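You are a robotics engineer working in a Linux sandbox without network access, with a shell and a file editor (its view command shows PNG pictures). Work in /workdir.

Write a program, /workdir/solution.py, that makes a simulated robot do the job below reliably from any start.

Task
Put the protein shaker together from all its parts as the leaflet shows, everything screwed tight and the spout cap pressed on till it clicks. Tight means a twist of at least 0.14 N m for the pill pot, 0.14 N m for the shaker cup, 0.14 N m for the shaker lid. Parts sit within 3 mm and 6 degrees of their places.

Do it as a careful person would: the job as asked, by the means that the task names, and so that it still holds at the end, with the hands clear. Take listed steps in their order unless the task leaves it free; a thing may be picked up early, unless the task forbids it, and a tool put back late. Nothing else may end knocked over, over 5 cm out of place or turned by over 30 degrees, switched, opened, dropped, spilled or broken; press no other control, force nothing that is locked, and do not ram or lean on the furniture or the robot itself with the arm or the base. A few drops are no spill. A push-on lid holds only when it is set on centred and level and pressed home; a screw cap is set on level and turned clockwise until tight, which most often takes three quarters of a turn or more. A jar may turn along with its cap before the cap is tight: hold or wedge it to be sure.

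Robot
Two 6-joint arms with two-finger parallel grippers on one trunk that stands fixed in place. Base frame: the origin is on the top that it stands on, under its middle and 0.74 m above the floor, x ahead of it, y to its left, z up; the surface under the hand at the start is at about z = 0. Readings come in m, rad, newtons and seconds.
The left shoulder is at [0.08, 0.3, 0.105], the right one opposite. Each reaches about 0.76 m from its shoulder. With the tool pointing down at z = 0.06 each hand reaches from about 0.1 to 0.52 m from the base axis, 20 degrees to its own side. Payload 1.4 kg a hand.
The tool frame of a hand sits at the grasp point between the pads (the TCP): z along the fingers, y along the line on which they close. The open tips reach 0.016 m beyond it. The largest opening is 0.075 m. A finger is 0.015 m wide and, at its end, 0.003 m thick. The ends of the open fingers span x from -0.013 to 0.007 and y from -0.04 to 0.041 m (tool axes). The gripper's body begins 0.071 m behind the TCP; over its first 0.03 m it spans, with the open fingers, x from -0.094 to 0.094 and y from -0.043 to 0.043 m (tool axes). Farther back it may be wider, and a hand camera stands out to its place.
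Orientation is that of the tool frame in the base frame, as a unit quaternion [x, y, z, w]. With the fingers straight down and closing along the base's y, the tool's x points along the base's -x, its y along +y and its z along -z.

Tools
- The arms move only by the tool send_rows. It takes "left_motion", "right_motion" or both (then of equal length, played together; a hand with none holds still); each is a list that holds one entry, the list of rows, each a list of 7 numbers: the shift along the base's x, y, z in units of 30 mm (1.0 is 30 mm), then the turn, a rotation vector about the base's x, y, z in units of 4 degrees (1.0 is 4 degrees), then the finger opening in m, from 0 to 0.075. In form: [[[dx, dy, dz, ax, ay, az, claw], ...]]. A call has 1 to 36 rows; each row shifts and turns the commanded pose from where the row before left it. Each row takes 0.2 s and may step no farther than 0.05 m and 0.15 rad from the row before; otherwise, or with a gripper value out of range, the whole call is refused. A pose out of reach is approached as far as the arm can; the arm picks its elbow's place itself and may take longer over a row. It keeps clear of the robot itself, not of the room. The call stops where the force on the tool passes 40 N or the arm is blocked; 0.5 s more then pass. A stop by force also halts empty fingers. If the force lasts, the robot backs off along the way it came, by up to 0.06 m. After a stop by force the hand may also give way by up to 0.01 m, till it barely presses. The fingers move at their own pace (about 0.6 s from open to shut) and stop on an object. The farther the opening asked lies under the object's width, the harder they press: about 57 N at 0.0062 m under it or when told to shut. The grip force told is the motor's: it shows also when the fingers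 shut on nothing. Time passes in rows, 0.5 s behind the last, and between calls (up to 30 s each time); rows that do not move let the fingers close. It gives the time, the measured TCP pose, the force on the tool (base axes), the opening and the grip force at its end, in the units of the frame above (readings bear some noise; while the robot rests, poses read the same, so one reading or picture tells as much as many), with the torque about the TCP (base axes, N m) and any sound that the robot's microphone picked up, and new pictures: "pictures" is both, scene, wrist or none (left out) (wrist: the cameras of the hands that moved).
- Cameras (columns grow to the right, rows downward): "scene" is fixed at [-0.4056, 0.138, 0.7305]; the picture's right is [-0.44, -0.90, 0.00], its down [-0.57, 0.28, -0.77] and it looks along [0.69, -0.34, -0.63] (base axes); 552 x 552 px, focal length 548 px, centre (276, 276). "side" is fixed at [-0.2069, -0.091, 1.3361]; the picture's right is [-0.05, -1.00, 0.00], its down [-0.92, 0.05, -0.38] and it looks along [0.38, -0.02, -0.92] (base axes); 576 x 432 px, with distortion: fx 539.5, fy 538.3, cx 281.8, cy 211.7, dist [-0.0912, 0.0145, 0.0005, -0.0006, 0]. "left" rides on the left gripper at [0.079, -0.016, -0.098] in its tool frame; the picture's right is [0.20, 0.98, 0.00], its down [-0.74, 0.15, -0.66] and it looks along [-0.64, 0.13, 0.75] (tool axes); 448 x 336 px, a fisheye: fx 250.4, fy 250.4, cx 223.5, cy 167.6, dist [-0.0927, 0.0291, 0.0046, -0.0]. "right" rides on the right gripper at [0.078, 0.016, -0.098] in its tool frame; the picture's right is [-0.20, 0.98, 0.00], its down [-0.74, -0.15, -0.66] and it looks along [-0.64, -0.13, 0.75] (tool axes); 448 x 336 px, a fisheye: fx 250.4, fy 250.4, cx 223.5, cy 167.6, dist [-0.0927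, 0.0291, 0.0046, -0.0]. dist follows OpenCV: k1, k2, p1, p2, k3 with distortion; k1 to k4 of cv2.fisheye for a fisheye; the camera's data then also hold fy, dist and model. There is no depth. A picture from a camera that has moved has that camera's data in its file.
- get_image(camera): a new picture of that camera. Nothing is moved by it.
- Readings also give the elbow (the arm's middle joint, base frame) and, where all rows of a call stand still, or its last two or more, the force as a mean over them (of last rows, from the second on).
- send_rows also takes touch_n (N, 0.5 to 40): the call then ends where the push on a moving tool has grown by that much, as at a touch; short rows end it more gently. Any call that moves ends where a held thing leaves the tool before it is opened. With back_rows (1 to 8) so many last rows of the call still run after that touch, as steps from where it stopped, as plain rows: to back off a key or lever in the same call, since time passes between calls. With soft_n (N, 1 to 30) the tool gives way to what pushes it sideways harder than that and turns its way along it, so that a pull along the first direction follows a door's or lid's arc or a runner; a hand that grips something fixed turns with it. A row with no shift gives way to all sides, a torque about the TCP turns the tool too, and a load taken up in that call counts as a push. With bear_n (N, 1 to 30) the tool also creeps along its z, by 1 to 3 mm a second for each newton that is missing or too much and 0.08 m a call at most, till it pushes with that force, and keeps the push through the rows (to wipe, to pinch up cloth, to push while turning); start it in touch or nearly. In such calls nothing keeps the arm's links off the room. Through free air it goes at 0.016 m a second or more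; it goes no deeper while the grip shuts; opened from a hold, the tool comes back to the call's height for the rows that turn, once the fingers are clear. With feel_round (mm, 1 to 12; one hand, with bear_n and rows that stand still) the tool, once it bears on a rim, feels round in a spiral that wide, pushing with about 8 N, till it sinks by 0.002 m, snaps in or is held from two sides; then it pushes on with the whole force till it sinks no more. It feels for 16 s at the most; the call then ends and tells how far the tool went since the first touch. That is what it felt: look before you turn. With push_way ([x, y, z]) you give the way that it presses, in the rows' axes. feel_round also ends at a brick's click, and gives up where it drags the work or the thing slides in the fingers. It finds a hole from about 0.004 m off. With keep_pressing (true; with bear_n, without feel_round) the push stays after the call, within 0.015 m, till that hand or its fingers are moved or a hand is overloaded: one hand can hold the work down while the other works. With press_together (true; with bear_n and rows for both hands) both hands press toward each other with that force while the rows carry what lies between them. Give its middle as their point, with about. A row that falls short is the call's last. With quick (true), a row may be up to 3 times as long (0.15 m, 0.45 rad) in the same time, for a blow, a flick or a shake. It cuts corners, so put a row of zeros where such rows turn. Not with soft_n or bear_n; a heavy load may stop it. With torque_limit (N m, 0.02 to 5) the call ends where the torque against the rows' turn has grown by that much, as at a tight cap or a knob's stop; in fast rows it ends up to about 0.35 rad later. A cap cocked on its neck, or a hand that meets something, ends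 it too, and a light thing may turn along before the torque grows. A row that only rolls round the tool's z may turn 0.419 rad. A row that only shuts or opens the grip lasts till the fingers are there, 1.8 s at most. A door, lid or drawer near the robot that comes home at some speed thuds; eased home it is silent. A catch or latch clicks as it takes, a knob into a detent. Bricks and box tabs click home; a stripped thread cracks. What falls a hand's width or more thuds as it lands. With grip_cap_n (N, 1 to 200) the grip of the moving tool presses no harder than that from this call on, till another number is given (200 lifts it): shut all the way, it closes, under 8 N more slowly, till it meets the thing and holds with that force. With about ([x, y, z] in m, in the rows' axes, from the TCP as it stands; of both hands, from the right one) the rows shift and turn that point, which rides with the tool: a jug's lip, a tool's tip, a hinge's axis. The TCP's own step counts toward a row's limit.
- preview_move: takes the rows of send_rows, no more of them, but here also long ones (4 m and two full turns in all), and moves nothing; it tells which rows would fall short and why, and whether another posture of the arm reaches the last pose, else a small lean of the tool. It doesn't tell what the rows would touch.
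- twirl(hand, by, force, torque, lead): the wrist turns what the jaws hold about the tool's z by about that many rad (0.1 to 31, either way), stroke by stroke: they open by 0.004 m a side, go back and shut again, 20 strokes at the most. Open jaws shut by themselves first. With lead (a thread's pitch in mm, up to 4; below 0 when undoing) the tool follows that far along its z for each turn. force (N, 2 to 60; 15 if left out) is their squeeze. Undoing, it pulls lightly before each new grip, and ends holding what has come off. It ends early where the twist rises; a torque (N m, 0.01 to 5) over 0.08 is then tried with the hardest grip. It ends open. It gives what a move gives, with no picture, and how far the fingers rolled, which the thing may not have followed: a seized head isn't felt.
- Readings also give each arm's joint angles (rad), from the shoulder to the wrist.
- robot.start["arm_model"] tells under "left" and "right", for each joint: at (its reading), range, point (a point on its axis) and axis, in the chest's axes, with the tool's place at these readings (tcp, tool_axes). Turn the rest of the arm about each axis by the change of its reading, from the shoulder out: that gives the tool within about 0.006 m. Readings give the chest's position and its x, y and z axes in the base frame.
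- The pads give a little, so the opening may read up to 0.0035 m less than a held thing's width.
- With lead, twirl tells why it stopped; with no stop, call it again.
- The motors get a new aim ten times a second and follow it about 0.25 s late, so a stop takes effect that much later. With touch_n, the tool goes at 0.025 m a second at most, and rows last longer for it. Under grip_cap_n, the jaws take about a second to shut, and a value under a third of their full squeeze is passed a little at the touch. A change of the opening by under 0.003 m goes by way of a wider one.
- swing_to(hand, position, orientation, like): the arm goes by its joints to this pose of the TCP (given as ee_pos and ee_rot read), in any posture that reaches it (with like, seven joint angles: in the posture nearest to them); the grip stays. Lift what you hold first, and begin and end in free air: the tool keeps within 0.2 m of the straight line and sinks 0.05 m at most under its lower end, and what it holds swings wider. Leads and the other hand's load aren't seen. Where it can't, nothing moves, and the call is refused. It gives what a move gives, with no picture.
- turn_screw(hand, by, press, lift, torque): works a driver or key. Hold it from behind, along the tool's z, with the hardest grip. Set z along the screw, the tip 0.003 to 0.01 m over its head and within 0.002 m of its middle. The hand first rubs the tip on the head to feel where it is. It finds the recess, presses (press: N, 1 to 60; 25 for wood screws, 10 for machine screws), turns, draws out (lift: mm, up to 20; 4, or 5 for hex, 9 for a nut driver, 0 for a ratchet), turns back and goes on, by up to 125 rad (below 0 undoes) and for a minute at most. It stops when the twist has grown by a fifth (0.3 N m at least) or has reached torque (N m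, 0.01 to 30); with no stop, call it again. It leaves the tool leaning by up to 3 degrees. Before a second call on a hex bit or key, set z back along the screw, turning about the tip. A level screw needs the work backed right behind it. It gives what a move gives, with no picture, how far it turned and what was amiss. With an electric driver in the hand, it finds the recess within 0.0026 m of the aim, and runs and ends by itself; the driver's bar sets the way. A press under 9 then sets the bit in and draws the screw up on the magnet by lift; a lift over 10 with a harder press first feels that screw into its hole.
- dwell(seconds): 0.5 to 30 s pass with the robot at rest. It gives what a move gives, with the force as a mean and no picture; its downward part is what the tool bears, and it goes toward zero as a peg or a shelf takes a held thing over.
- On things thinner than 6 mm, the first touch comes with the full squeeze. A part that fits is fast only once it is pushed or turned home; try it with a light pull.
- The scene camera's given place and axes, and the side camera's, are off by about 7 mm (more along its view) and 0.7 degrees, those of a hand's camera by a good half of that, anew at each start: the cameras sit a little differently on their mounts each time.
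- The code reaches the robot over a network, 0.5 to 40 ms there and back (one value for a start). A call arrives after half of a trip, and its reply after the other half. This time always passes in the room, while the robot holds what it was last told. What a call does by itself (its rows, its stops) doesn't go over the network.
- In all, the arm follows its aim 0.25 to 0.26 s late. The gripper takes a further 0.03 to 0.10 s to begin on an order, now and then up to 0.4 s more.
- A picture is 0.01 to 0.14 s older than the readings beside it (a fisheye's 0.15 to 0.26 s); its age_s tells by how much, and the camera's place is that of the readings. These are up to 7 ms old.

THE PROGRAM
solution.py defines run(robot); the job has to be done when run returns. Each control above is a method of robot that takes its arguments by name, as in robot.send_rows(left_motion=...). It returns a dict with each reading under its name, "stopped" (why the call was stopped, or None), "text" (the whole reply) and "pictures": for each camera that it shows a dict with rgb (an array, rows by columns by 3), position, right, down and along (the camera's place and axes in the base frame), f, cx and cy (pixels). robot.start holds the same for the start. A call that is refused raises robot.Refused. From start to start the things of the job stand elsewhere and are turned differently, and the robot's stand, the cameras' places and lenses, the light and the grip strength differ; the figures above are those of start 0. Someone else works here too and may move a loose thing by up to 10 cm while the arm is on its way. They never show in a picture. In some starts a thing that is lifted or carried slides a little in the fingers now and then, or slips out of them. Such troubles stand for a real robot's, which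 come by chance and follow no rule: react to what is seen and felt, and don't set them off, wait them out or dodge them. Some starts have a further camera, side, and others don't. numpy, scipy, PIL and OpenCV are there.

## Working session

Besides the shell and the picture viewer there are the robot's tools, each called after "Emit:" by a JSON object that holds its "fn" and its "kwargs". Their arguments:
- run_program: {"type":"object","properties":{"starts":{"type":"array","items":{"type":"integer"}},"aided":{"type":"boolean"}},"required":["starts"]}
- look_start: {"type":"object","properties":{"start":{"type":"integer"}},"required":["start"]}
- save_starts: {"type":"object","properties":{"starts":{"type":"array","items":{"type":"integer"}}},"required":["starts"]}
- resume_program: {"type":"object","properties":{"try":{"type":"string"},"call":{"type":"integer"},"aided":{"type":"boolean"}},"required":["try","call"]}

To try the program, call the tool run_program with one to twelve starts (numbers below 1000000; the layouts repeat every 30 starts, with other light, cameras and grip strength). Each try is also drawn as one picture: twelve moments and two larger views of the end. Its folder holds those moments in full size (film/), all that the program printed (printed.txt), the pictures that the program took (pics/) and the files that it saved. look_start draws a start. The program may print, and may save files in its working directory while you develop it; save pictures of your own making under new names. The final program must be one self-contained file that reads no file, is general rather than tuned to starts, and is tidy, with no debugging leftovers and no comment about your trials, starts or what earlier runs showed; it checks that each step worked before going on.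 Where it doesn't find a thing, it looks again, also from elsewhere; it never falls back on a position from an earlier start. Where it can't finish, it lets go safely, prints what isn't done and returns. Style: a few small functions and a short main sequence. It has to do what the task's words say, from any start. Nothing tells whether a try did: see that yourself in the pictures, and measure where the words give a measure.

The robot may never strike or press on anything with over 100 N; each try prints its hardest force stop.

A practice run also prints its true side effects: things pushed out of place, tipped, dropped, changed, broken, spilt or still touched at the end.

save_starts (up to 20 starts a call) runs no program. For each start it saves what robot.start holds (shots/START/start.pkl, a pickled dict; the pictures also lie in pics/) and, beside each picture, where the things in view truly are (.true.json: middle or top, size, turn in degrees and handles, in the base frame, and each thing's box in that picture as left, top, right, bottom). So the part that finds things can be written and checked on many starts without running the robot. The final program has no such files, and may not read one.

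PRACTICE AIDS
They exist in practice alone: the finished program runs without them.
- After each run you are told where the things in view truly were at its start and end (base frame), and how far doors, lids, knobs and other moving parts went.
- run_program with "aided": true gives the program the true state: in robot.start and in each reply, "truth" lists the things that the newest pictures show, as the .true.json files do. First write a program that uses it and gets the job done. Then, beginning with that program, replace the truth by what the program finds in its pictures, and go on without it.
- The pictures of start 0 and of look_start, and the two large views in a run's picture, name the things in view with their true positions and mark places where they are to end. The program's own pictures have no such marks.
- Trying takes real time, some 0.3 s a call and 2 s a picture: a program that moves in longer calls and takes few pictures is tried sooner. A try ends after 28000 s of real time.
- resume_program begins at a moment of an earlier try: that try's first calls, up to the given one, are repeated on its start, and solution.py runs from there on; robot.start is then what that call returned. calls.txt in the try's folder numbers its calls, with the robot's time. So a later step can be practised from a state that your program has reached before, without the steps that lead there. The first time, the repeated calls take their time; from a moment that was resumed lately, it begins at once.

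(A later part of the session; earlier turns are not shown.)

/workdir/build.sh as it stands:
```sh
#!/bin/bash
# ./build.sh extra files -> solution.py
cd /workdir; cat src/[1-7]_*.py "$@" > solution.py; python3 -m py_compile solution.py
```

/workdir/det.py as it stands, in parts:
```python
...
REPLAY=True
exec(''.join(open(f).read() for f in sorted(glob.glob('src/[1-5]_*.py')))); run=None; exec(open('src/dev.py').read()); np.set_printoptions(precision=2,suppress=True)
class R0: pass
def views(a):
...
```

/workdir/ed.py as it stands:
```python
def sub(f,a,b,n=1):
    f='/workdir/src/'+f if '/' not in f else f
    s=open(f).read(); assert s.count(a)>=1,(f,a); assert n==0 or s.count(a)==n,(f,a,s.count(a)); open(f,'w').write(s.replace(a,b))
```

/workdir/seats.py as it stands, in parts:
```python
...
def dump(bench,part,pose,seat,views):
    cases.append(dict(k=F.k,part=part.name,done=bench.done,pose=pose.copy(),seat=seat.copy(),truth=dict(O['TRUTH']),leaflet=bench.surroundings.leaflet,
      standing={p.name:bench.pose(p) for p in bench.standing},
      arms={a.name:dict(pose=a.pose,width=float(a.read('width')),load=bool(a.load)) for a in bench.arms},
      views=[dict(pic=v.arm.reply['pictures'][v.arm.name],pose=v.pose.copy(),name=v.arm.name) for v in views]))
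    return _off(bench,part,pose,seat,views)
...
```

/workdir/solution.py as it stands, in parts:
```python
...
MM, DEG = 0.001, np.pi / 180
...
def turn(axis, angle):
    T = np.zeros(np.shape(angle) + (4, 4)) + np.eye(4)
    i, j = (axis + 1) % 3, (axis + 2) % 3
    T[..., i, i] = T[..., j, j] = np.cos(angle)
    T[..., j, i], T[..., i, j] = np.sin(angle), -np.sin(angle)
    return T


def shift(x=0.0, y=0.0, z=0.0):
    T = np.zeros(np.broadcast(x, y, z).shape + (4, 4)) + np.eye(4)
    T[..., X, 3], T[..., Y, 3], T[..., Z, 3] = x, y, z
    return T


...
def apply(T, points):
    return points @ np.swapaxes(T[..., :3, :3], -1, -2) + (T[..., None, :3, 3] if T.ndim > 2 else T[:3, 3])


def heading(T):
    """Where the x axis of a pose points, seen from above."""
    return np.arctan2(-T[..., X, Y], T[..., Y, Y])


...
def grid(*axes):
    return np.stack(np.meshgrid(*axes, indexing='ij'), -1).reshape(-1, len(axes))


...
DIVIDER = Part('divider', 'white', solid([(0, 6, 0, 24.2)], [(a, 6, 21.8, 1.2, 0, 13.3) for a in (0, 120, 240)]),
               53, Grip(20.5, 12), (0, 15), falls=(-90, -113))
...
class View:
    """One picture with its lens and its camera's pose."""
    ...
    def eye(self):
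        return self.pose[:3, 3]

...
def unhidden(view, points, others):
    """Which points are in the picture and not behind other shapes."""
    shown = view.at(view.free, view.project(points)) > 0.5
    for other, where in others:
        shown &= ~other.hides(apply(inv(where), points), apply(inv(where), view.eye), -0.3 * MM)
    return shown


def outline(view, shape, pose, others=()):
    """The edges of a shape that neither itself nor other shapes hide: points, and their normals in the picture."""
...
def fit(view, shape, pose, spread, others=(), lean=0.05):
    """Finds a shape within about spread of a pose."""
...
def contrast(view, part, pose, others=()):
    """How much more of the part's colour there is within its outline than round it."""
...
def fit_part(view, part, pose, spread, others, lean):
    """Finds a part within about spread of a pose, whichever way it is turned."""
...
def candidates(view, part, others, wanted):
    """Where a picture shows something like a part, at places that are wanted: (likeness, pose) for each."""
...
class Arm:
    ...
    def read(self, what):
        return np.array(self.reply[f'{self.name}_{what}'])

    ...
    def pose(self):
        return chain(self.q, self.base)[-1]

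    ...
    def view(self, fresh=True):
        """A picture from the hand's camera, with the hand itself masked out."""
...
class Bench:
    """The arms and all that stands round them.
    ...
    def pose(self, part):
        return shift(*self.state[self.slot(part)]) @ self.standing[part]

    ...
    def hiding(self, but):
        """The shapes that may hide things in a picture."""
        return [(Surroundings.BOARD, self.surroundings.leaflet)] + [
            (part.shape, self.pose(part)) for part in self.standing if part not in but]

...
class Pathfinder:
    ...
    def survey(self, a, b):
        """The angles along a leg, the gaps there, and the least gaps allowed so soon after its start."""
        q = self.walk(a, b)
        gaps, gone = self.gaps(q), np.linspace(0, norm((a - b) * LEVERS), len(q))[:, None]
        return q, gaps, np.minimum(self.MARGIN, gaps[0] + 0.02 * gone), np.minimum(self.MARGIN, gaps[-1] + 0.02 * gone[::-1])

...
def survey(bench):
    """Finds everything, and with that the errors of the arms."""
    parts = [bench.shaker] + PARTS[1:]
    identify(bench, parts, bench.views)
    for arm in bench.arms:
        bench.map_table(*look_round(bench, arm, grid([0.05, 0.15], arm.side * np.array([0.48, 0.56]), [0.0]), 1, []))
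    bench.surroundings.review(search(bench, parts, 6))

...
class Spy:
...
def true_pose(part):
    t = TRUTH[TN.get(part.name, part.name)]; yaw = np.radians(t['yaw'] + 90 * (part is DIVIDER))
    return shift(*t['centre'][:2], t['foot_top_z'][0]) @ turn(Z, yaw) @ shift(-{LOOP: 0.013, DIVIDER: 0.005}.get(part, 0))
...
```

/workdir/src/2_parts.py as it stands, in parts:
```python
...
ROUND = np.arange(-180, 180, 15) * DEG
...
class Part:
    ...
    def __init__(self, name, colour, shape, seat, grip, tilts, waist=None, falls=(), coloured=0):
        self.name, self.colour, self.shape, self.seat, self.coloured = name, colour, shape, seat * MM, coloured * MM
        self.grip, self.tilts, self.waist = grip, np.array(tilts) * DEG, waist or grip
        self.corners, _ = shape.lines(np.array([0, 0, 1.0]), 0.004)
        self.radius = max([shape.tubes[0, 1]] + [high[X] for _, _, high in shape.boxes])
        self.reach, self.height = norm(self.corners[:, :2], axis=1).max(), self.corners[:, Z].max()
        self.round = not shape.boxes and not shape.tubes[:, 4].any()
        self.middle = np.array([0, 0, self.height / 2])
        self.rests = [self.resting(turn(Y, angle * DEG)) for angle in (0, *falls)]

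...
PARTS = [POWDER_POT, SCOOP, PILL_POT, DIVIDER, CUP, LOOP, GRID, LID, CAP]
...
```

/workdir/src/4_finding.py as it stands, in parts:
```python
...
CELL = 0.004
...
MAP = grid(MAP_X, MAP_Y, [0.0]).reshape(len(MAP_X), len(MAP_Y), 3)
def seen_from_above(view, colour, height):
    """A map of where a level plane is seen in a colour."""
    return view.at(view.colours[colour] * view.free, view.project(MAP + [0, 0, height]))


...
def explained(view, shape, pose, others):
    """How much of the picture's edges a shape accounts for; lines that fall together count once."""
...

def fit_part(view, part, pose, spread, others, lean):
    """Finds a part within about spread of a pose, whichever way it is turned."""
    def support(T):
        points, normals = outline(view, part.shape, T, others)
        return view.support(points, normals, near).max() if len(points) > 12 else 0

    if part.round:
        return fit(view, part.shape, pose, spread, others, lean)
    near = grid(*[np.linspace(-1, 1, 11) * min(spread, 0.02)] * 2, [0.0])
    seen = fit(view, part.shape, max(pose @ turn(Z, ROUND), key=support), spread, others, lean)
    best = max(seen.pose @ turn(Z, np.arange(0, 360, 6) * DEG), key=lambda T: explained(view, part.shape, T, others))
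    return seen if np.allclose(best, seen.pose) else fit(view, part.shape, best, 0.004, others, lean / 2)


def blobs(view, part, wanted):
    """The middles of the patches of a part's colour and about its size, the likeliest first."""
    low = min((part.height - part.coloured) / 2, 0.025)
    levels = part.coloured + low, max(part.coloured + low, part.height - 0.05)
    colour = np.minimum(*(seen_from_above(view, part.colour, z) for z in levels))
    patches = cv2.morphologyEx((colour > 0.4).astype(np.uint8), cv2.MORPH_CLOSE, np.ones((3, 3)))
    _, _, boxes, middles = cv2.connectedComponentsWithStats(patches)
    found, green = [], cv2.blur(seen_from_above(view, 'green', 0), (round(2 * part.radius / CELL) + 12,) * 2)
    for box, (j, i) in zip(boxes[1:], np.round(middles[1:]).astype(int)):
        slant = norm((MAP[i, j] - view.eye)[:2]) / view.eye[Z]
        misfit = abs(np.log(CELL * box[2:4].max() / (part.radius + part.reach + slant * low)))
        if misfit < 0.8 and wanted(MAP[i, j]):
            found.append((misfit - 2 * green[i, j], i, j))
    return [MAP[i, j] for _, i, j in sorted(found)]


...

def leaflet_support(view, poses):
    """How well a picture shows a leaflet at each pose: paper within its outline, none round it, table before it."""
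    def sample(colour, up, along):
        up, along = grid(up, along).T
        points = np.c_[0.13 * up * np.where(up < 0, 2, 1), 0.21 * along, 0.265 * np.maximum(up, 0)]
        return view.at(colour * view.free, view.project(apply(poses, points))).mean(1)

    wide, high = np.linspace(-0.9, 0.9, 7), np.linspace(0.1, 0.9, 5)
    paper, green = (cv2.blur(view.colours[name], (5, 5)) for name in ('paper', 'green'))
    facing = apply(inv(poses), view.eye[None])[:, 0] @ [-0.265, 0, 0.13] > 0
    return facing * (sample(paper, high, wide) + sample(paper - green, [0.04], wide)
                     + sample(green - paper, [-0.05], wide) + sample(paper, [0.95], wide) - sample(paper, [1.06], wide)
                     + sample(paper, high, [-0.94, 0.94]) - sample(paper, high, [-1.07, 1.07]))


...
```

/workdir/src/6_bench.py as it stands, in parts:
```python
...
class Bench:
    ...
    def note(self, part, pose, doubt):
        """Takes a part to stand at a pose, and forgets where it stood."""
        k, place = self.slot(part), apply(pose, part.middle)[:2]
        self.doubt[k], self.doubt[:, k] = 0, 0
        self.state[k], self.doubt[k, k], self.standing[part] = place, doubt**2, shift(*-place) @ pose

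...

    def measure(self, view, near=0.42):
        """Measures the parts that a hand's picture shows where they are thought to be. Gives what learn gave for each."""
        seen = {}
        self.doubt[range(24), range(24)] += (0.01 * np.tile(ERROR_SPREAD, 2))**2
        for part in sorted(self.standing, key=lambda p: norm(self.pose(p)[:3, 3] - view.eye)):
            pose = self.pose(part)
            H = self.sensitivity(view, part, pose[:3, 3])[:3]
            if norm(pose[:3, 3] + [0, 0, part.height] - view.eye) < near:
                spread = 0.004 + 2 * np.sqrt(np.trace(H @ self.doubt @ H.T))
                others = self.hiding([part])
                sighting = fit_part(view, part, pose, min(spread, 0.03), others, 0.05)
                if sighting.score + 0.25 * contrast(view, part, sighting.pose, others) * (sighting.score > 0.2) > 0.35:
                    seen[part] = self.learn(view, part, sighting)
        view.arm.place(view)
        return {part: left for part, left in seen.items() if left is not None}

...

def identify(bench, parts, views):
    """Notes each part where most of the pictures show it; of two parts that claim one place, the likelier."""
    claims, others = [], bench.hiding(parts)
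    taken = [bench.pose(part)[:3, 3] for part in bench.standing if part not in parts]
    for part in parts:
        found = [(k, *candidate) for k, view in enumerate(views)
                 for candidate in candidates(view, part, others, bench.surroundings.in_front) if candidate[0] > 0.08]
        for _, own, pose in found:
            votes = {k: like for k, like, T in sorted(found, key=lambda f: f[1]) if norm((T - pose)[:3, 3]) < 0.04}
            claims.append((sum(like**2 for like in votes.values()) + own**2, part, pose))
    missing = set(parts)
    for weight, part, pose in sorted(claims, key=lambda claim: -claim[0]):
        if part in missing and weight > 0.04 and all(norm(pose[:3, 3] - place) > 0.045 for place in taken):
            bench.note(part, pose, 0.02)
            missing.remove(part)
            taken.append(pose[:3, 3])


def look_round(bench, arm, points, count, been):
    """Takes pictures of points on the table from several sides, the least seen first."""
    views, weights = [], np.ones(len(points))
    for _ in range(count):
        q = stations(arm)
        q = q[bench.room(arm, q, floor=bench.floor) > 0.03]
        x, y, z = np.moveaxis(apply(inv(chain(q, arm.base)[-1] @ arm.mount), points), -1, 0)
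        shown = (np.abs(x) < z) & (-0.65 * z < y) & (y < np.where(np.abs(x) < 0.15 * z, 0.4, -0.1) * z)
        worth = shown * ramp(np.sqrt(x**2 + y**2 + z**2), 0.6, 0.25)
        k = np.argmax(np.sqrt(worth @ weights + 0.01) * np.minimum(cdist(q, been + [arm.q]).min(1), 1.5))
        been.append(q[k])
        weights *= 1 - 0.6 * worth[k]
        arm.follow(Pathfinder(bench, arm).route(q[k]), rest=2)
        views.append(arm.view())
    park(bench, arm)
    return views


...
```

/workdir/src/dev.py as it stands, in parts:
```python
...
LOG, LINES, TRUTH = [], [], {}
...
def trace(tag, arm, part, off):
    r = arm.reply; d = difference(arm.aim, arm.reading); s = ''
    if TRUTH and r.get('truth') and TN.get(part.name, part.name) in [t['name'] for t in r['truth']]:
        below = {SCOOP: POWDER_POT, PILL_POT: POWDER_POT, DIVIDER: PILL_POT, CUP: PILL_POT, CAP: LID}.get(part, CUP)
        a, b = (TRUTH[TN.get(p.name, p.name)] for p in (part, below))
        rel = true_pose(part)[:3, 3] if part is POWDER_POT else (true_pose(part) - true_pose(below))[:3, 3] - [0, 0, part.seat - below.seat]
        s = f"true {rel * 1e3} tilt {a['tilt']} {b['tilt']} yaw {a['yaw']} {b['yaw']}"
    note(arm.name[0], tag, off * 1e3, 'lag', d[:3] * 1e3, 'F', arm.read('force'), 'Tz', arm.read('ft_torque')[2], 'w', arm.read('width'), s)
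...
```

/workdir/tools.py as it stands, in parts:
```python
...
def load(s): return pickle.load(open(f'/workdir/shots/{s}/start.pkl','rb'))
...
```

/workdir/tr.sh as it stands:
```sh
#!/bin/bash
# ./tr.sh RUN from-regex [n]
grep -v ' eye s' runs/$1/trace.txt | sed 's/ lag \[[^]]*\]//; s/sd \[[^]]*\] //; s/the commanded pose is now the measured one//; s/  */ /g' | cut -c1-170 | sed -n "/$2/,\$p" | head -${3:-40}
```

```bash
cd /workdir && cat fake.py state.py why.py whylib.py replay.py tools.py ed.py
```

```text
# kinematic dry run without pictures: python3 fake.py starts...
import sys, time; from tools import *
REPLAY=True
exec(open('solution.py').read())
class Fake:
    Refused=ValueError
    def __init__(s,k):
        s.start=load(k); s.start['pictures'].pop('side') if os.environ.get('NOSIDE') else 0; s.start['truth']=list(truth(k).values()); s.r=dict(s.start); s.r['text']=''; s.r['text']=''; s.r['stopped']=None; s.r['truth']=None; s.n=0
    def send_rows(s,**kw):
        r=dict(s.r)
        for h in ('left','right'):
            for row in kw.get(h+'_motion',[[]])[0]:
                assert np.linalg.norm(row[:3])*.03<.05 and np.linalg.norm(row[3:6])*np.radians(4)<.15,row
                if row[6]>0: r[h+'_width']=row[6]
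                r[h+'_ee_pos']=np.array(r[h+'_ee_pos'])+np.array(row[:3])*.03
                r[h+'_ee_rot']=(Rotation.from_rotvec(np.radians(4)*np.array(row[3:6]))*Rotation.from_quat(r[h+'_ee_rot'])).as_quat()
            sd=1 if h=='left' else -1; q=angles(frame(np.array(r[h+'_ee_pos']),Rotation.from_quat(r[h+'_ee_rot']).as_matrix()),shift(0.06,0.3*sd,0.1053))
            r[h+'_joint angles']=[-sd*q[0],q[1],0,q[2],q[3],-sd*q[4]+np.pi/2,-sd*q[5]]
        s.r=r; return r
def survey(b):
    global B; B=b
    for p in [b.shaker]+PARTS[1:]: b.note(p,true_pose(p),0.003)
    S=b.surroundings; bare=np.ones(MAP.shape[:2],bool)
    x,y,_=np.moveaxis(apply(inv(S.leaflet),MAP.reshape(-1,3)).reshape(MAP.shape),-1,0)
    bare=(x<0)&(cv2.morphologyEx(S.table.astype(np.uint8),cv2.MORPH_CLOSE,np.ones((41,41)))>0)
    mine=[TN.get(p.name,p.name) for p in PARTS]
    for n,t in TRUTH.items():
        if n not in mine and 'leaflet' not in n: bare&=norm(MAP[...,:2]-t['centre'][:2],axis=-1)>min(max(t['size'][:2])/2,0.05)
    S.mark_bare(bare)
    for a in b.arms: park(b,a)
Bench.measure=lambda s,v,near=0:{p:np.zeros(3) for p in s.standing}
_view=Arm.view
Arm.view=lambda s,fresh=True:None if fresh else _view(s,False)
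off_seat=lambda bench,part,pose,seat,views:(pose[:3,3]-seat,np.eye(3)*1e-8)
check_seated=lambda *a:None
Arm.blot=lambda s,v:None
sight_load=lambda *a,**k:None
def close_on(arm,part,grip,force=0): arm.robot.robot.r[arm.name+'_width']=grip.width; arm.grip(0)
press_home=lambda *a:None
trace=lambda *a:None
def wind(bench,arm,part,twist):
    arm.follow(angles(shift(*seat_of(bench,part))@HOLDS[part][1].poses(twist.tilt,np.linspace(*twist.stroke,30)),arm.base)); bench.turned=9
def recover(b): raise RuntimeError('gave up')
_p=builtins.print
_pick=pick
def pick(b,p,c): _p(f'{p.name[:5]} {c.arm.name[0]}{c.tilt/DEG:.0f} {c.room*1e3:.0f}',end='; '); return _pick(b,p,c)
_sd=set_down
def set_down(b,a,place): _p('MOVE to',(place[:2,3]*1e3).round(),end='; '); _sd(b,a,place)
def note(*a):
    if a[0]=='twist': _p(f'<{a[1][0]} {a[2]:.0f} t{a[3][1]:.0f} s{a[3][2]-a[3][3]:.0f}>',end=' ')
    elif a[0]=='PRINT' or os.environ.get('V'): _p(*a,end='; ')
def print(*a): _p('!',*a,end='; ')
exec(open("dbg.py").read())
for k in sys.argv[1:]: TRUTH.clear(); LOG.clear(); _p('start',k,end=': '); run(Fake(int(k)))
# exec after setting RUN, UPTO: replays the run's own solution.py up to a call; leaves B (bench) and the module's names
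import sys,io,contextlib; from tools import *
REC=log(RUN)
class Done(BaseException): pass
class Fake:
    Refused=ValueError
    def __init__(s): s.start=REC[0][2]; s.k=0
    def __getattr__(s,name):
        def f(**kw):
            s.k+=1
            if s.k>=len(REC) or s.k>UPTO: raise Done
            return REC[s.k][2]
        return f
REPLAY=True; exec(compile(open(f'runs/{RUN}/solution.py').read(),'old','exec'))
_B=Bench.__init__
def init(s,r):
    global B; B=s; _B(s,r)
Bench.__init__=init; F=Fake()
with contextlib.redirect_stdout(io.StringIO()):
    try: run(F)
    except Done: pass
# python3 why.py RUN UPTO : replays the run's own program to a call, shows the map (v/RUN.png) and why the next part can't be fetched
import sys; RUN,UPTO=sys.argv[1],int(sys.argv[2])
exec(open('state.py').read()); print=builtins.print
exec(open('whylib.py').read().replace("'v/b.png'","f'v/{RUN}.png'"))
show(B)
def blame(b,arm,q,opening,skip,**kw):
    g=b.gaps(arm,q[None],opening,skip,**kw)[0]; k=g.argmin()
    if g[k]==-1: return 'unreachable'
    c,r=arm.balls(q,opening,skip)
    return f'ball {k} at {c[k]*1e3} r{r[k]*1e3:.0f} gap {g[k]*1e3:.0f} surr {(b.surroundings.distance(c[k])-r[k])*1e3:.0f} slack {np.minimum(q-LOWEST,HIGHEST-q).min():.2f}'
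def show(b,part=None):
    S=b.surroundings; im=np.zeros(MAP.shape,np.uint8); im[S.table>0]=(0,60,0); im[S.bare>0]=(0,140,0)
    im[S.distance(MAP+[0,0,0.25])<0]+=np.uint8([100,0,0])
    im=cv2.resize(im[::-1,::-1],None,fx=2,fy=2,interpolation=0)
    px=lambda p:(int((MAP_Y[-1]-p[1])/CELL*2),int((MAP_X[-1]-p[0])/CELL*2))
    for p in b.standing:
        for x,y,r,_ in b.posts(p): cv2.circle(im,px((x,y)),int(r/CELL*2),(255,255,255),1)
        cv2.putText(im,p.name[:6],px(b.pose(p)[:2,3]),0,0.35,(255,255,0))
    for n,t in TRUTH.items(): cv2.circle(im,px(t['centre']),2,(255,0,255),-1)
    for a in b.arms:
        for c,r in zip(*a.balls(a.q,a.opening)): cv2.circle(im,px(c),int(r/CELL*2),(90,90,255),1)
    Image.fromarray(im).save('v/b.png')
    part=part or PARTS[b.done]
    print({p.name:(b.pose(p)[:2,3]*1e3).round() for p in b.standing})
    if part in b.standing:
      for arm in b.arms:
        for tilt in part.tilts:
            c=best_pick(b,arm,part,part.grip,tilt); T=b.pose(part)@part.grip.poses(tilt,c.side)
            print(arm.name,round(tilt/DEG),'seat %.3f'%seat_rooms(b,arm,part,part.grip.poses(tilt,0))[1].max(),'pick %.3f'%c.room,blame(b,arm,arm.solve(T),part.grip.gape,[part],other=b.other(arm).rest))
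# python3 replay.py RUN [first_call last_call]: re-runs solution.py on the recorded replies, draws the fits
import sys; from tools import *
RUN=sys.argv[1]; REC=log(RUN); LO_,HI_=(int(sys.argv[2]),int(sys.argv[3])) if len(sys.argv)>3 else (0,-1)
class Done(BaseException): pass
class Fake:
    Refused=ValueError
    def __init__(s): s.start=REC[0][2]; s.k=0
    def __getattr__(s,name):
        def f(**kw):
            s.k+=1
            if s.k>=len(REC) or (HI_>0 and s.k>HI_): raise Done
            if REC[s.k][0]!=name or set(kw)!=set(REC[s.k][1]): print('DIVERGED at',s.k,name,set(kw),set(REC[s.k][1])); raise Done
            return REC[s.k][2]
        return f
REPLAY=True
src=sys.argv[4] if len(sys.argv)>4 else 'solution.py'
exec(compile(open(src).read(),src,'exec'))
IMS=[]; _fit=fit; F=Fake()
def fit(view,shape,pose,spread,others=(),*a,**kw):
    s=_fit(view,shape,pose,spread,others,*a,**kw)
    if LO_<=F.k<=HI_ and s.doubt is not None:
        P0,_=outline(view,shape,pose,others); P,_=outline(view,shape,s.pose,others)
        if len(P):
            uv=view.project(P); c=(uv.min(0)+uv.max(0))/2; h=max(np.ptp(uv,axis=0).max()/2+10,25); z=110/h
            im=gam(crop(np.clip(view.image,0,255).astype(np.uint8),c,h,z)).copy()[:219,:219]
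            for u in (uv-c+h)*z: cv2.circle(im,(int(round(u[0])),int(round(u[1]))),1,(255,255,0),-1)
            cv2.putText(im,f'#{F.k} s{s.score:.2f} {(s.pose-pose)[:3,3]*1e3}',(2,14),0,0.38,(255,255,255),1); IMS.append(im)
    return s
try: run(F)
except Done: pass
if IMS: sheet(IMS[:24],6 if len(IMS)>4 else 4,'v/a.png')
import pickle, json, numpy as np, cv2, glob, os
from PIL import Image
def load(s): return pickle.load(open(f'/workdir/shots/{s}/start.pkl','rb'))
def truth(s):
    T={}
    for f in glob.glob(f'/workdir/shots/{s}/pics/*.true.json'):
        for t in json.load(open(f))['things']: T.setdefault(t['name'],t)
    return T
def sheet(ims,cols,fn,scale=1.0):
    h=max(i.shape[0] for i in ims); w=max(i.shape[1] for i in ims)
    rows=(len(ims)+cols-1)//cols
    S=np.zeros((rows*h,cols*w,3),np.uint8)
    for k,i in enumerate(ims):
        S[(k//cols)*h:(k//cols)*h+i.shape[0],(k%cols)*w:(k%cols)*w+i.shape[1]]=i
    if scale!=1: S=cv2.resize(S,None,fx=scale,fy=scale,interpolation=cv2.INTER_CUBIC if scale>1 else cv2.INTER_AREA)
    Image.fromarray(S).save(fn)
def log(run): return pickle.load(open(f'/workdir/runs/{run}/log.pkl','rb'))
def crop(im,c,h,s):
    M=np.array([[s,0,s*(h-c[0])],[0,s,s*(h-c[1])]],float)
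    return cv2.warpAffine(im,M,(int(2*h*s),int(2*h*s)),flags=cv2.INTER_CUBIC)
def gam(im,g=0.7): return (255*(im/255.)**g).astype(np.uint8)
def sub(f,a,b,n=1):
    f='/workdir/src/'+f if '/' not in f else f
    s=open(f).read(); assert s.count(a)>=1,(f,a); assert n==0 or s.count(a)==n,(f,a,s.count(a)); open(f,'w').write(s.replace(a,b))
```

View /workdir/start0/pics/000_scene.png

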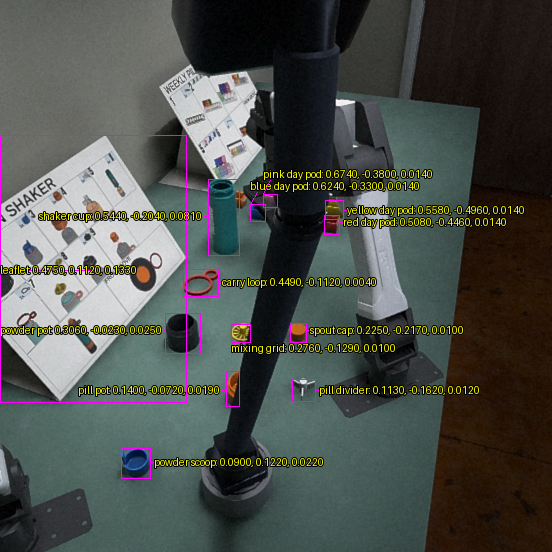

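```bash
cd /workdir && for r in 33 30 94; do echo "== $r"; grep -B2 'seated sd' runs/029_start$r/trace.txt | grep -v '^--' | sed 's/ lag \[[^]]*\]//; s/F \[.*true/true/; s/  */ /g' | cut -c1-130 | head -30; done
```

```text
== 33
#85 l lowered [0. 0. 1.] true [ 0. -1. 0.] tilt 0 0 yaw 46.0 34.0
#89 l eye s 0.37 0.39 [0.2 0.1 8.1]
#89 l seated sd [0.8 1.2 4.6] [0.2 0.1 8. ] true [ 0. -1. 0.] tilt 0 0 yaw 46.0 34.0
#123 l eye s 0.37 0.36 [-0.4 -1. 4.8]
#123 r eye s 0.61 0.45 [-0.8 -1.2 2.6]
#123 l seated sd [0.4 0.7 0.7] [-1. -1.9 4.4] true [0. 0. 5.] tilt 0 0 yaw -131.0 35.0
#281 l lowered [0. 0. 0.] true [-1. -0.1 0. ] tilt 1 0 yaw -89.0 43.0
#285 l eye s 0.46 0.53 [-0.1 -0.8 -1.6]
#285 l seated sd [2.1 1.8 3.6] [-0.2 -0.8 -1.6] true [-1. 0. 0.] tilt 0 0 yaw -90.0 43.0
#334 l lowered [0. 0. 4.5] true [0. 1. 5.5] tilt 1 1 yaw -128.0 43.0
#338 r eye s 0.51 0.74 [0.5 0.6 5.5]
#338 l seated sd [3.7 2.9 1. ] [0.5 0.5 5.5] true [0. 0. 5.5] tilt 0 0 yaw -128.0 43.0
#479 l eye s 0.81 0.43 [ 0.2 0.2 -0.1]
#479 r eye s 0.38 0.51 [-0.1 -0.3 0.7]
#479 l seated sd [0.5 0.6 0.6] [0.3 0.1 0.4] true [0. 0. 0.1] tilt 0 0 yaw -90.0 51.0
#522 l eye s 0.46 0.45 [-0.3 0.3 0.2]
#522 r eye s 0.52 0.21 [-0.1 -0.1 -0.4]
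#522 l seated sd [0.3 0.6 0.5] [-0.1 -0.2 -0.2] true [0. 0. 0.3] tilt 0 0 yaw 101.0 51.0
#578 l eye s 0.43 0.38 [-0.7 1.4 5.3]
#578 r eye s 0.50 0.43 [-2. -1.8 4.6]
#578 l seated sd [0.3 0.6 0.5] [-0.5 -0.4 4.3] true [0. 0. 5.5] tilt 0 0 yaw -77.0 51.0
== 30
#140 l lowered [0. 0. 1.] true [0. 0. 0.] tilt 0 0 yaw 135.0 -83.0
#144 l eye s 0.41 0.41 [-0.6 0.9 2.6]
#144 l seated sd [2.1 1.6 4.4] [-0.6 0.9 2.6] true [0. 0. 0.] tilt 0 0 yaw 135.0 -83.0
#200 l eye s 0.32 0.39 [1.1 0.3 5.1]
#200 r eye s 0.48 0.50 [-1.3 -2.4 1.6]
#200 l seated sd [0.6 0.9 0.9] [ 0.2 -0.7 1. ] true [0. 0. 5.] tilt 0 0 yaw 178.0 -83.0
#350 r lowered [0. 0. 0.] true [ 0.5 -0.6 0. ] tilt 0 0 yaw -44.0 -7.0
#354 r eye s 0.58 0.70 [ 2.2 0.8 -2.7]
#354 l seated sd [2.2 1.7 3.7] [ 2.1 0.8 -2.6] true [ 0.5 -0.6 0. ] tilt 0 0 yaw -44.0 -7.0
#409 r lowered [0. 0. 4.5] true [ 1. -1. 5.5] tilt 1 0 yaw -176.0 -7.0
#413 l eye s 0.59 0.71 [ 1.4 -0.2 5.2]
#413 l seated sd [4.7 0.8 0.9] [ 1.4 -0.2 5.2] true [0. 0. 5.5] tilt 0 0 yaw -176.0 -7.0
#547 l eye s 0.46 0.35 [-1.8 4. -0.3]
#547 r eye s 0.37 0.56 [-0.4 -0. 0.6]
#547 l seated sd [0.4 0.6 0.5] [-0. 0.5 0.1] true [-0.6 0.6 0.1] tilt 0 0 yaw -105.0 4.0
#610 l eye s 0.46 0.27 [-1. 1.6 5. ]
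#610 r eye s 0.51 0.23 [ 0.1 0.9 -0.9]
#610 l seated sd [0.5 0.4 0.5] [0.7 0.4 3.2] true [0. 1. 0.3] tilt 0 0 yaw -29.0 4.0
#669 l eye s 0.40 0.30 [-1. 1.2 4.9]
#669 r eye s 0.43 0.46 [-0.1 -0.5 5.5]
#669 l seated sd [0.4 0.4 0.6] [ 0.3 -0.3 5. ] true [0. 0. 5.5] tilt 0 0 yaw -77.0 4.0
== 94
#134 l eye s 0.30 0.21 [4.1 1.6 0.9]
#134 r eye s 0.46 0.20 [1.5 1.1 4.9]
#134 l seated sd [0.6 0.6 0.9] [4.5 2.1 3.4] true [ 0. -1. 0.] tilt 0 0 yaw 22.0 157.0
```

```bash
cd /workdir && cat seats.py seatev.py; ls cases; cat dbg.py; ls runs | tail -12; du -sh runs
```

```text
# python3 seats.py RUN [a b]: replays with the run's own solution.py but evaluates the CURRENT off_seat on the same pictures
import sys,io,contextlib; from tools import *
RUN=sys.argv[1]; A,B=(int(sys.argv[2]),int(sys.argv[3])) if len(sys.argv)>3 else (0,10**6)
REC=log(RUN)
class Done(BaseException): pass
class Fake:
    Refused=ValueError
    def __init__(s): s.start=REC[0][2]; s.k=0
    def __getattr__(s,name):
        def f(**kw):
            s.k+=1
            if s.k>=len(REC): raise Done
            return REC[s.k][2]
        return f
O={'REPLAY':True}; exec(compile(open(f'runs/{RUN}/solution.py').read(),'old','exec'),O)
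cases=[]; F=Fake()
def dump(bench,part,pose,seat,views):
    cases.append(dict(k=F.k,part=part.name,done=bench.done,pose=pose.copy(),seat=seat.copy(),truth=dict(O['TRUTH']),leaflet=bench.surroundings.leaflet,
      standing={p.name:bench.pose(p) for p in bench.standing},
      arms={a.name:dict(pose=a.pose,width=float(a.read('width')),load=bool(a.load)) for a in bench.arms},
      views=[dict(pic=v.arm.reply['pictures'][v.arm.name],pose=v.pose.copy(),name=v.arm.name) for v in views]))
    return _off(bench,part,pose,seat,views)
_off=O['off_seat']; O['off_seat']=dump
with contextlib.redirect_stdout(io.StringIO()):
    try: O['run'](F)
    except Done: pass
os.makedirs('cases',exist_ok=True); pickle.dump(cases,open(f'cases/{RUN}.pkl','wb')); print(RUN,len(cases))
# python3 seatev.py RUN.. : current off_seat on saved cases (seats.py)
import sys; from tools import *
REPLAY=True; exec(open('solution.py').read()); import types
V=os.environ.get('V'); DRAW=os.environ.get('DRAW'); IMS=[]
if not V: note=lambda *a:None
_fit=fit
def fit(view,shape,pose,spread,others=(),*a,**kw):
    s=_fit(view,shape,pose,spread,others,*a,**kw)
    if DRAW and str(c['k']) in DRAW.split(',') and s.doubt is not None:
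        P,_=outline(view,shape,s.pose,others)
        if len(P):
            uv=view.project(P); m=(uv.min(0)+uv.max(0))/2; h=max(np.ptp(uv,axis=0).max()/2+10,25); z=110/h
            im=gam(crop(np.clip(view.image,0,255).astype(np.uint8),m,h,z)).copy()[:219,:219]
            for u in (uv-m+h)*z: cv2.circle(im,(int(round(u[0])),int(round(u[1]))),1,(255,255,0),-1)
            cv2.putText(im,f"#{c['k']} s{s.score:.2f} {(s.pose-pose)[:3,3]*1e3}",(2,14),0,0.38,(255,255,255),1); IMS.append(im)
    return s
BY={p.name:p for p in PARTS}; E={}
for R in sys.argv[1:]:
  for c in pickle.load(open(f'cases/{R}.pkl','rb')):
    if DRAW and str(c['k']) not in DRAW.split(','): continue
    part=BY[c['part']]; b=Bench.__new__(Bench); b.state=np.zeros(42); b.doubt=np.eye(42); b.standing={}; b.done=c['done']; b.shaker=stack(PARTS[:b.done])
    b.surroundings=types.SimpleNamespace(leaflet=c['leaflet'])
    for n,T in c['standing'].items(): b.note(BY.get(n,b.shaker),T,0.001)
    arms={n:types.SimpleNamespace(name=n,pose=a['pose'],read=lambda w,a=a:a['width'],load=a['load']) for n,a in c['arms'].items()}
    views=[]
    for v in c['views']:
        view=View(v['pic'],v['pose']); view.arm=arms[v['name']]; views.append(view)
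        for a in arms.values():
            if a is view.arm or a.load: Arm.blot(a,view)
    TRUTH.clear(); TRUTH.update(c['truth']); below={SCOOP: POWDER_POT, PILL_POT: POWDER_POT, DIVIDER: PILL_POT, CUP: PILL_POT, CAP: LID}.get(part, CUP)
    true=(true_pose(part)-true_pose(below))[:3,3]-[0,0,part.seat-below.seat]
    pose=c['pose']; seat=c['seat'].copy(); old={'026':{DIVIDER:51.5,CUP:68,LOOP:212,GRID:221.4,LID:220,CAP:234}}.get(R[:3],{})
    if part in old: seat[2]+=part.seat-old[part]*MM
    try: off,doubt=off_seat(b,part,pose,seat,views)
    except Trouble as e: builtins.print(R,c['k'],e); continue
    e=(off-true)*1e3; sd=np.sqrt(np.diag(doubt))*1e3; E.setdefault(part.name,[]).append(np.r_[e,sd])
    if V or (np.abs(e)>1.3+1.5*sd).any(): builtins.print(R,c['k'],part.name,'err',e,'sd',sd,'true',true*1e3)
for n,e in E.items():
    e=np.array(e); ok=e[:,3:5].max(1)<1; builtins.print(n.ljust(12),len(e),ok.sum(),'rms(two eyes)',np.sqrt((e[ok,:3]**2).mean(0)) if ok.any() else '','mean z %.1f'%e[ok,2].mean() if ok.any() else '','rms(one)',np.sqrt((e[~ok,:3]**2).mean(0)) if (~ok).any() else '')
if IMS: sheet(IMS[:24],6,'v/a.png')
026_start17.pkl
027_start17.pkl

025_start17
026_start17
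027_start17
027_start4
028_start17
028_start4
029_start30
029_start33
029_start39
029_start47
029_start50
029_start94
1.8G	runs
```

```bash
cd /workdir && ./tr.sh 029_start50 'body' 14; echo; grep -h 'TEXT' runs/029_*/trace.txt | sed 's/^#[0-9]* //; s/[0-9.]\+/N/g' | cut -c1-150 | sort | uniq -c | sort -rn | head -12; ./tr.sh 029_start47 '== put_on divider' 25
```

```text
#133 TEXT left hand out of reach, approached as far as the arm can: row 1 (row 1: the arm would meet the robot's body; short by 0.008 m and 0.0 rad)
#133 PRINT pill pot: the left arm cannot reach
#148 twist left 10.229 [150. 62. 500. 440.]
#152 look left shaker [ 0. -0.1 0. ]
#154 TEXT left hand out of reach, approached as far as the arm can: row 1 (row 1: the arm would meet the robot's body; short by 0.006 m and 0.0 rad)
#154 PRINT pill pot: the left arm cannot reach
#168 twist left 9.547 [150. 62. 500. 440.]
#171 look left shaker [ 0.1 -0. 0. ]
#173 TEXT left hand out of reach, approached as far as the arm can: row 1 (row 1: the arm would meet the robot's body; short by 0.005 m and 0.0 rad)
#173 PRINT pill pot: the left arm cannot reach
#187 twist left 9.773 [150. 62. 500. 440.]
#191 look left shaker [ 0.1 -0.1 0. ]
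#193 TEXT left hand out of reach, approached as far as the arm can: row 1 (row 1: the arm would meet the robot's body; short by 0.006 m and 0.0 rad)
#193 PRINT pill pot: the left arm cannot reach

      7 TEXT stopped in row N (left hand): the torque grew by the amount asked; the commanded pose is now the measured one
      5 TEXT stopped in row N (right hand): the torque grew by the amount asked; the commanded pose is now the measured one
      4 TEXT left hand out of reach, approached as far as the arm can: row N (row N: the arm would meet the robot's body; short by N m and N rad)
      1 TEXT stopped in row N (right hand): the held thing left the tool; the commanded pose is now the measured one
#268 == put_on divider
#268 relocate shaker right 0.235 0.235
#268 relocate shaker left 0.235 0.238
#271 look left shaker [ 0.4 0.1 -0.2]
#276 SLID [-0. 2.9 -0.6] [0.7 0.3 1.4] lean 0.1 score 0.57
#283 relocate shaker left 0.240 0.239
#283 relocate shaker right 0.240 0.239
#283 PRINT divider: there is no room to put the divider on
#298 relocate shaker left 0.240 0.239
#298 relocate shaker right 0.240 0.239
#298 PRINT divider: there is no room to put the divider on
#312 relocate shaker left 0.240 0.239
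#312 relocate shaker right 0.240 0.239
#312 PRINT divider: there is no room to put the divider on
#324 relocate shaker left 0.240 0.239
#324 relocate shaker right 0.240 0.239
#324 PRINT divider: there is no room to put the divider on
```

```bash
cd /workdir && cat > t.py <<'E'
import sys; from tools import *
RUN=sys.argv[1]; REC=log(RUN)
class Done(BaseException): pass
class Fake:
    Refused=ValueError
    def __init__(s): s.start=REC[0][2]; s.k=0
    def __getattr__(s,name):
        def f(**kw):
            s.k+=1
            return REC[s.k][2]
        return f
REPLAY=True; exec(compile(open(f'runs/{RUN}/solution.py').read(),'old','exec'))
print=builtins.print
_s=search
def search(b,p,c):
    global VIEWS; VIEWS=_s(b,p,c); return VIEWS
F=Fake(); B=Bench(Spy(F)); survey(B); print('calls',F.k)
for p in B.standing: print(p.name,(B.pose(p)-true_pose(p))[:2,3]*1e3, 'leaflet x %.0f'%(1e3*apply(inv(B.surroundings.leaflet),B.pose(p)[:3,3])[0]))
for k,v in enumerate(B.views+VIEWS):
    print(k,v.arm and v.arm.name[0],[(round(l,2),((T-true_pose(DIVIDER))[:2,3]*1e3).round()) for l,T in candidates(v,DIVIDER,B.hiding([DIVIDER]),B.surroundings.in_front) if l>0.03], 'direct', '%.2f %.2f'%((s:=fit_part(v,DIVIDER,true_pose(DIVIDER),0.015,B.hiding([DIVIDER]),0.03)).score, contrast(v,DIVIDER,s.pose,B.hiding([DIVIDER]))), 'd %.2f'%norm(v.eye-true_pose(DIVIDER)[:3,3]))
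E
python3 t.py 029_start47
```

```text
calls 34
spout cap [-3.4  1.2] leaflet x -175
cup [-3.5  3.4] leaflet x -132
lid [-4.1  2.3] leaflet x -227
carry loop [-4.1  1.4] leaflet x -360
pill pot [-5.8  3.4] leaflet x -238
shaker [-6.   2.5] leaflet x -271
scoop [-5.1  2.4] leaflet x -318
mixing grid [-5.   3.3] leaflet x -94
divider [53.  67.7] leaflet x 3
0 None [(np.float64(0.21), array([-5.,  1.]))] direct 0.39 0.51 d 1.17
1 None [(np.float64(0.12), array([10.,  6.]))] direct 0.36 0.32 d 1.52
2 l [(np.float64(0.12), array([-2., -3.]))] direct 0.35 0.14 d 0.29
3 r [] direct 0.00 0.00 d 0.59
4 None [(np.float64(0.25), array([-5.,  0.]))] direct 0.46 0.58 d 1.17
5 None [] direct 0.44 0.33 d 1.52
6 l [(np.float64(0.03), array([ -82., -583.])), (np.float64(0.04), array([ -22., -619.]))] direct 0.52 0.43 d 0.35
7 l [] direct 0.39 0.65 d 0.43
8 l [] direct 0.42 0.00 d 0.42
9 l [] direct 0.00 0.00 d 0.29
10 l [] direct 0.48 0.66 d 0.37
11 l [] direct 0.00 0.00 d 0.49
12 r [] direct 0.00 0.00 d 0.46
13 r [] direct 0.37 0.24 d 0.53
14 r [] direct 0.00 0.00 d 0.42
15 r [] direct 0.00 0.00 d 0.52
16 r [] direct 0.17 -0.09 d 0.77
17 r [(np.float64(0.25), array([-3.,  4.]))] direct 0.47 0.53 d 0.48
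```

```bash
cd /workdir && cp -r src old/src_c7 && cat > t2.py <<'E'
from ed import sub
# ---- parts: recesses, coloured middle
sub('2_parts.py',"self.middle = np.array([0, 0, self.height / 2])","self.middle = np.array([0, 0, (self.coloured + self.height) / 2])")
# ---- finding
sub('4_finding.py','''def fit_part(view, part, pose, spread, others, lean):
    """Finds a part within about spread of a pose, whichever way it is turned."""
    def support(T):
        points, normals = outline(view, part.shape, T, others)
        return view.support(points, normals, near).max() if len(points) > 12 else 0

    if part.round:
        return fit(view, part.shape, pose, spread, others, lean)
    near = grid(*[np.linspace(-1, 1, 11) * min(spread, 0.02)] * 2, [0.0])
    seen = fit(view, part.shape, max(pose @ turn(Z, ROUND), key=support), spread, others, lean)
    best = max(seen.pose @ turn(Z, np.arange(0, 360, 6) * DEG), key=lambda T: explained(view, part.shape, T, others))
''','''def spun(part, pose, angle):
    """A pose of a part, turned about the vertical through its middle."""
    middle = apply(pose, part.middle)
    return shift(*middle) @ turn(Z, angle) @ shift(*-middle) @ pose


def fit_part(view, part, pose, spread, others, lean):
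    """Finds a part within about spread of a pose, whichever way it is turned."""
    def support(T):
        points, normals = outline(view, part.shape, T, others)
        return view.support(points, normals, near).max() if len(points) > 12 else 0

    if part.round and abs(pose[Z, Z]) > 0.95 or not unhidden(view, apply(pose, part.corners), ()).any():
        return fit(view, part.shape, pose, spread, others, lean)
    near = grid(*[np.linspace(-1, 1, 11) * min(spread, 0.02)] * 2, [0.0])
    seen = fit(view, part.shape, max(spun(part, pose, ROUND), key=support), spread, others, lean)
    best = max(spun(part, seen.pose, np.arange(0, 360, 6) * DEG), key=lambda T: explained(view, part.shape, T, others))
''')
s=open('src/4_finding.py').read(); a=s.index('def blobs('); b=s.index('def leaflet_support')
s=s[:a]+'''def blobs(view, part, rest, wanted):
    """The middles of the patches of a part's colour and about its size, the likeliest first."""
    corners = apply(rest, part.corners[part.corners[:, Z] >= part.coloured])
    size, bottom, top = np.ptp(corners[:, :2], axis=0).max(), corners[:, Z].min(), corners[:, Z].max()
    low = min((top - bottom) / 2, 0.025)
    colour = np.minimum(*(seen_from_above(view, part.colour, z) for z in (bottom + low, max(bottom + low, top - 0.05))))
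    patches = cv2.morphologyEx((colour > 0.4).astype(np.uint8), cv2.MORPH_CLOSE, np.ones((3, 3)))
    _, _, boxes, middles = cv2.connectedComponentsWithStats(patches)
    found, green = [], cv2.blur(seen_from_above(view, 'green', 0), (round(size / CELL) + 12,) * 2)
    for box, (j, i) in zip(boxes[1:], np.round(middles[1:]).astype(int)):
        slant = norm((MAP[i, j] - view.eye)[:2]) / view.eye[Z]
        misfit = abs(np.log(CELL * box[2:4].max() / (size + slant * low)))
        if misfit < 0.8 and wanted(MAP[i, j]):
            found.append((misfit - 2 * green[i, j], i, j))
    return [MAP[i, j] for _, i, j in sorted(found)]


def likeness(view, part, pose, spread, others):
    """How well a picture shows a part resting at about a pose, and the pose that it would then have."""
    seen = fit_part(view, part, pose, spread, others, 0.03)
    if not seen.score:
        return 0.0, pose
    pose = spun(part, pose, heading(seen.pose) - heading(pose))
    found, expected = (apply(T, np.array([0, 0, seen.height])) - view.eye for T in (seen.pose, pose))
    stretch = expected[Z] / found[Z]
    like = seen.score * contrast(view, part, seen.pose, others) * np.exp(-((stretch - 1) / 0.12)**2)
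    return max(like, 0), shift(*stretch * found - expected) @ pose


def candidates(view, part, rest, others, wanted):
    """Where a picture shows something like a part, at places that are wanted: (likeness, pose) for each."""
    spread = 0.012 + 0.12 * part.height + (part.reach - part.radius) / 2
    return [likeness(view, part, shift(*blob) @ rest, spread, others) for blob in blobs(view, part, rest, wanted)[:4]]


'''+s[b:]
open('src/4_finding.py','w').write(s)
s=open('src/6_bench.py').read(); a=s.index('def identify('); b=s.index('def look_round')
s=s[:a]+'''def claims_of(bench, part, views, others, rests):
    """The likeliest places of a part, each weighed by how well all the pictures bear it out: (weight, place, pose)."""
    found = [candidate for view in views for rest in rests
             for candidate in candidates(view, part, rest, others, bench.surroundings.in_front)]
    claims = []
    for like, pose in sorted(found, key=lambda candidate: -candidate[0]):
        place = apply(pose, part.middle)[:2]
        if like > 0.06 and len(claims) < 3 and all(norm(place - claim[1]) > 0.04 for claim in claims):
            near = [view for view in views if not view.fisheye or norm(view.eye[:2] - place) < 0.45]
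            claims.append((like**2 + sum(likeness(view, part, pose, 0.02, others)[0]**2 for view in near), place, pose))
    return claims


def identify(bench, parts, views, fallen=False):
    """Notes each part where the pictures show it best; of two parts that claim one place, the likelier."""
    taken = [apply(bench.pose(part), part.middle)[:2] for part in bench.standing if part not in parts]
    claims = [(*claim, part) for part in parts
              for claim in claims_of(bench, part, views, bench.hiding(parts), part.rests if fallen else part.rests[:1])]
    missing = set(parts)
    for weight, place, pose, part in sorted(claims, key=lambda claim: -claim[0]):
        note_claim(part, weight, place)
        if part in missing and weight > 0.04 and all(norm(place - other) > 0.04 for other in taken):
            bench.note(part, pose, 0.02)
            missing.remove(part)
            taken.append(place)


'''+s[b:]
open('src/6_bench.py','w').write(s)
sub('6_bench.py',"if norm(pose[:3, 3] + [0, 0, part.height] - view.eye) < near:","if norm(apply(pose, part.corners) - view.eye, axis=1).min() < near:")
sub('6_bench.py',"def measure(self, view, near=0.42):","def measure(self, view, near=0.4):")
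open('src/dev.py','a').write('''def note_claim(part, weight, place): pass
''')
E
python3 t2.py && ./build.sh src/dev.py && cat > mkviews.py <<'E'
# saves the survey's pictures of runs for identify tests
import sys; from tools import *
for RUN in sys.argv[1:]:
    REC=log(RUN); T={}
    n=next(int(l[1:].split()[0]) for l in open(f'runs/{RUN}/trace.txt') if '== ' in l)
    for _,_,r in REC[:n+1][::-1]:
        for t in r.get('truth') or []: T[t['name']]=t
    pickle.dump((REC[0][2],[r for _,_,r in REC[1:n+1] if r.get('pictures')],T),open(f'cases/survey_{RUN}.pkl','wb')); print(RUN,n)
E
python3 mkviews.py 029_start{30,33,39,47,50,94} 028_start{4,17}
cat > idev.py <<'E'
import sys,time; from tools import *
REPLAY=True; exec(open('solution.py').read()); print=builtins.print
import types
for RUN in sys.argv[1:]:
    start,reps,T=pickle.load(open(f'cases/survey_{RUN}.pkl','rb')); TRUTH.clear(); TRUTH.update(T)
    B=Bench(types.SimpleNamespace(start=start)); views=list(B.views)
    for r in reps:
        for n in r['pictures']:
            if n in B.fixed: views.append(View(r['pictures'][n]))
            else: a=B.arms[n=='right']; a.reply=r; views.append(a.view(fresh=False))
    for vs in (B.views,views):
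        C={}
        def note_claim(p,w,pl): C.setdefault(p.name[:6],[]).append('%.2f%s'%(w,'*' if norm(pl-true_pose(p)[:2,3])<0.04 else ''))
        t=time.time(); identify(B,[B.shaker]+PARTS[1:],vs)
        print(RUN,len(vs),'%.0fs'%(time.time()-t),'; '.join(k+' '+' '.join(v) for k,v in C.items()))
E
export OMP_NUM_THREADS=1; (python3 idev.py 029_start{30,33,39,47} > /tmp/a.txt 2>&1 & python3 idev.py 029_start{50,94} 028_start{4,17} >/tmp/b.txt 2>&1; wait); cat /tmp/a.txt /tmp/b.txt
```

```text
029_start30 34
029_start33 34
029_start39 34
029_start47 34
029_start50 34
029_start94 34
028_start4 70
028_start17 35
029_start30 4 7s spout  0.93* 0.03 0.02; carry  0.86*; lid 0.71* 0.05; shaker 0.59* 0.16; cup 0.53*; pill p 0.45* 0.07; scoop 0.35* 0.04; divide 0.17*; mixing 0.14* 0.01
029_start30 20 40s spout  4.31* 0.06 0.02; lid 2.62* 0.22 0.16; carry  2.29* 2.20* 0.03; shaker 2.15* 1.07* 0.24; pill p 1.59* 0.10 0.01; mixing 1.22* 0.01; cup 1.02* 0.47* 0.01; scoop 0.58* 0.31 0.03; divide 0.27* 0.00
029_start33 4 8s spout  1.47* 0.05; carry  1.27*; pill p 0.90* 0.10; lid 0.78* 0.06; shaker 0.72* 0.12; divide 0.47* 0.01; cup 0.44*; scoop 0.35* 0.11; mixing 0.22*
029_start33 20 45s spout  3.45* 2.43* 0.51; carry  2.29* 0.11 0.04; pill p 1.94* 0.18 0.08; shaker 1.84* 0.22 0.01; lid 1.80* 0.38 0.13; cup 1.15*; scoop 0.94* 0.15 0.01; divide 0.92* 0.22 0.17; mixing 0.87* 0.01
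029_start39 4 8s spout  1.16* 0.02 0.01; lid 1.01* 0.13; shaker 1.01* 0.16; cup 0.98*; carry  0.59*; pill p 0.56* 0.03; scoop 0.47* 0.03; divide 0.38*; mixing 0.22*
029_start39 20 51s spout  3.70* 1.99* 0.06; lid 2.50* 0.27; shaker 2.06* 0.30 0.14; cup 1.58*; carry  1.48* 1.24* 0.02; pill p 1.38* 0.47 0.29; scoop 1.02* 0.03 0.02; divide 0.65* 0.27*; mixing 0.47* 0.05 0.01
029_start47 4 8s spout  0.95* 0.06 0.03; lid 0.88*; cup 0.87*; carry  0.84*; pill p 0.79* 0.04; shaker 0.78* 0.11; scoop 0.40* 0.13 0.01; mixing 0.26*; divide 0.07*
029_start47 20 40s spout  4.56* 0.28 0.05; lid 3.21* 0.28 0.03; cup 2.27*; shaker 2.23* 0.21 0.08; carry  2.22* 0.02; scoop 1.77* 0.19 0.02; pill p 1.20* 0.34 0.03; mixing 0.78* 0.01; divide 0.31* 0.06
029_start50 4 9s spout  0.77* 0.04 0.01; carry  0.74* 0.02; pill p 0.70* 0.03; shaker 0.68* 0.09; cup 0.66*; lid 0.31* 0.09; divide 0.30* 0.02; scoop 0.29* 0.06; mixing 0.25*
029_start50 20 41s spout  2.95* 0.09 0.02; pill p 2.89* 0.06 0.04; shaker 2.16* 0.15 0.05; cup 2.08*; carry  1.76* 0.03 0.02; lid 1.52* 0.25 0.05; scoop 1.47* 0.11; mixing 0.92*; divide 0.79* 0.02
029_start94 4 9s spout  0.96* 0.06 0.02; shaker 0.75* 0.07; carry  0.70* 0.02; cup 0.65*; pill p 0.61* 0.12 0.04; scoop 0.59* 0.06; lid 0.48* 0.11; divide 0.21* 0.01 0.00; mixing 0.15*
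029_start94 20 45s spout  4.03* 0.06 0.02; shaker 2.43* 0.15 0.07; pill p 2.32* 0.13 0.04; carry  1.55* 0.03 0.02; scoop 1.51* 0.28 0.11; lid 1.37* 0.27 0.16; cup 1.07*; mixing 0.66* 0.18 0.02; divide 0.42* 0.01 0.01
028_start4 4 8s spout  0.91* 0.02 0.01; shaker 0.86* 0.08; pill p 0.71* 0.05; carry  0.71*; scoop 0.69* 0.09; cup 0.62*; lid 0.40* 0.12 0.03; divide 0.29* 0.00 0.00; mixing 0.17*
028_start4 36 77s spout  5.63* 0.06 0.02; shaker 3.55* 0.37 0.05; pill p 3.10* 0.06 0.03; lid 2.71* 1.63* 0.83; scoop 2.54* 1.26 0.12; carry  2.36* 1.39 0.19; cup 1.34*; mixing 1.02* 0.41* 0.01; divide 0.69* 0.01 0.01
028_start17 4 6s spout  1.24* 0.01; carry  1.13*; lid 0.85* 0.09; pill p 0.84*; shaker 0.80* 0.07; cup 0.74*; scoop 0.50*; mixing 0.20*; divide 0.05*
028_start17 20 37s spout  5.00* 0.60 0.04; lid 3.22* 0.26 0.16; carry  2.49* 0.02 0.01; shaker 2.26* 0.20 0.11; cup 1.71*; pill p 1.60* 0.82 0.08; scoop 1.49* 0.07 0.03; mixing 0.59* 0.01; divide 0.10*
```

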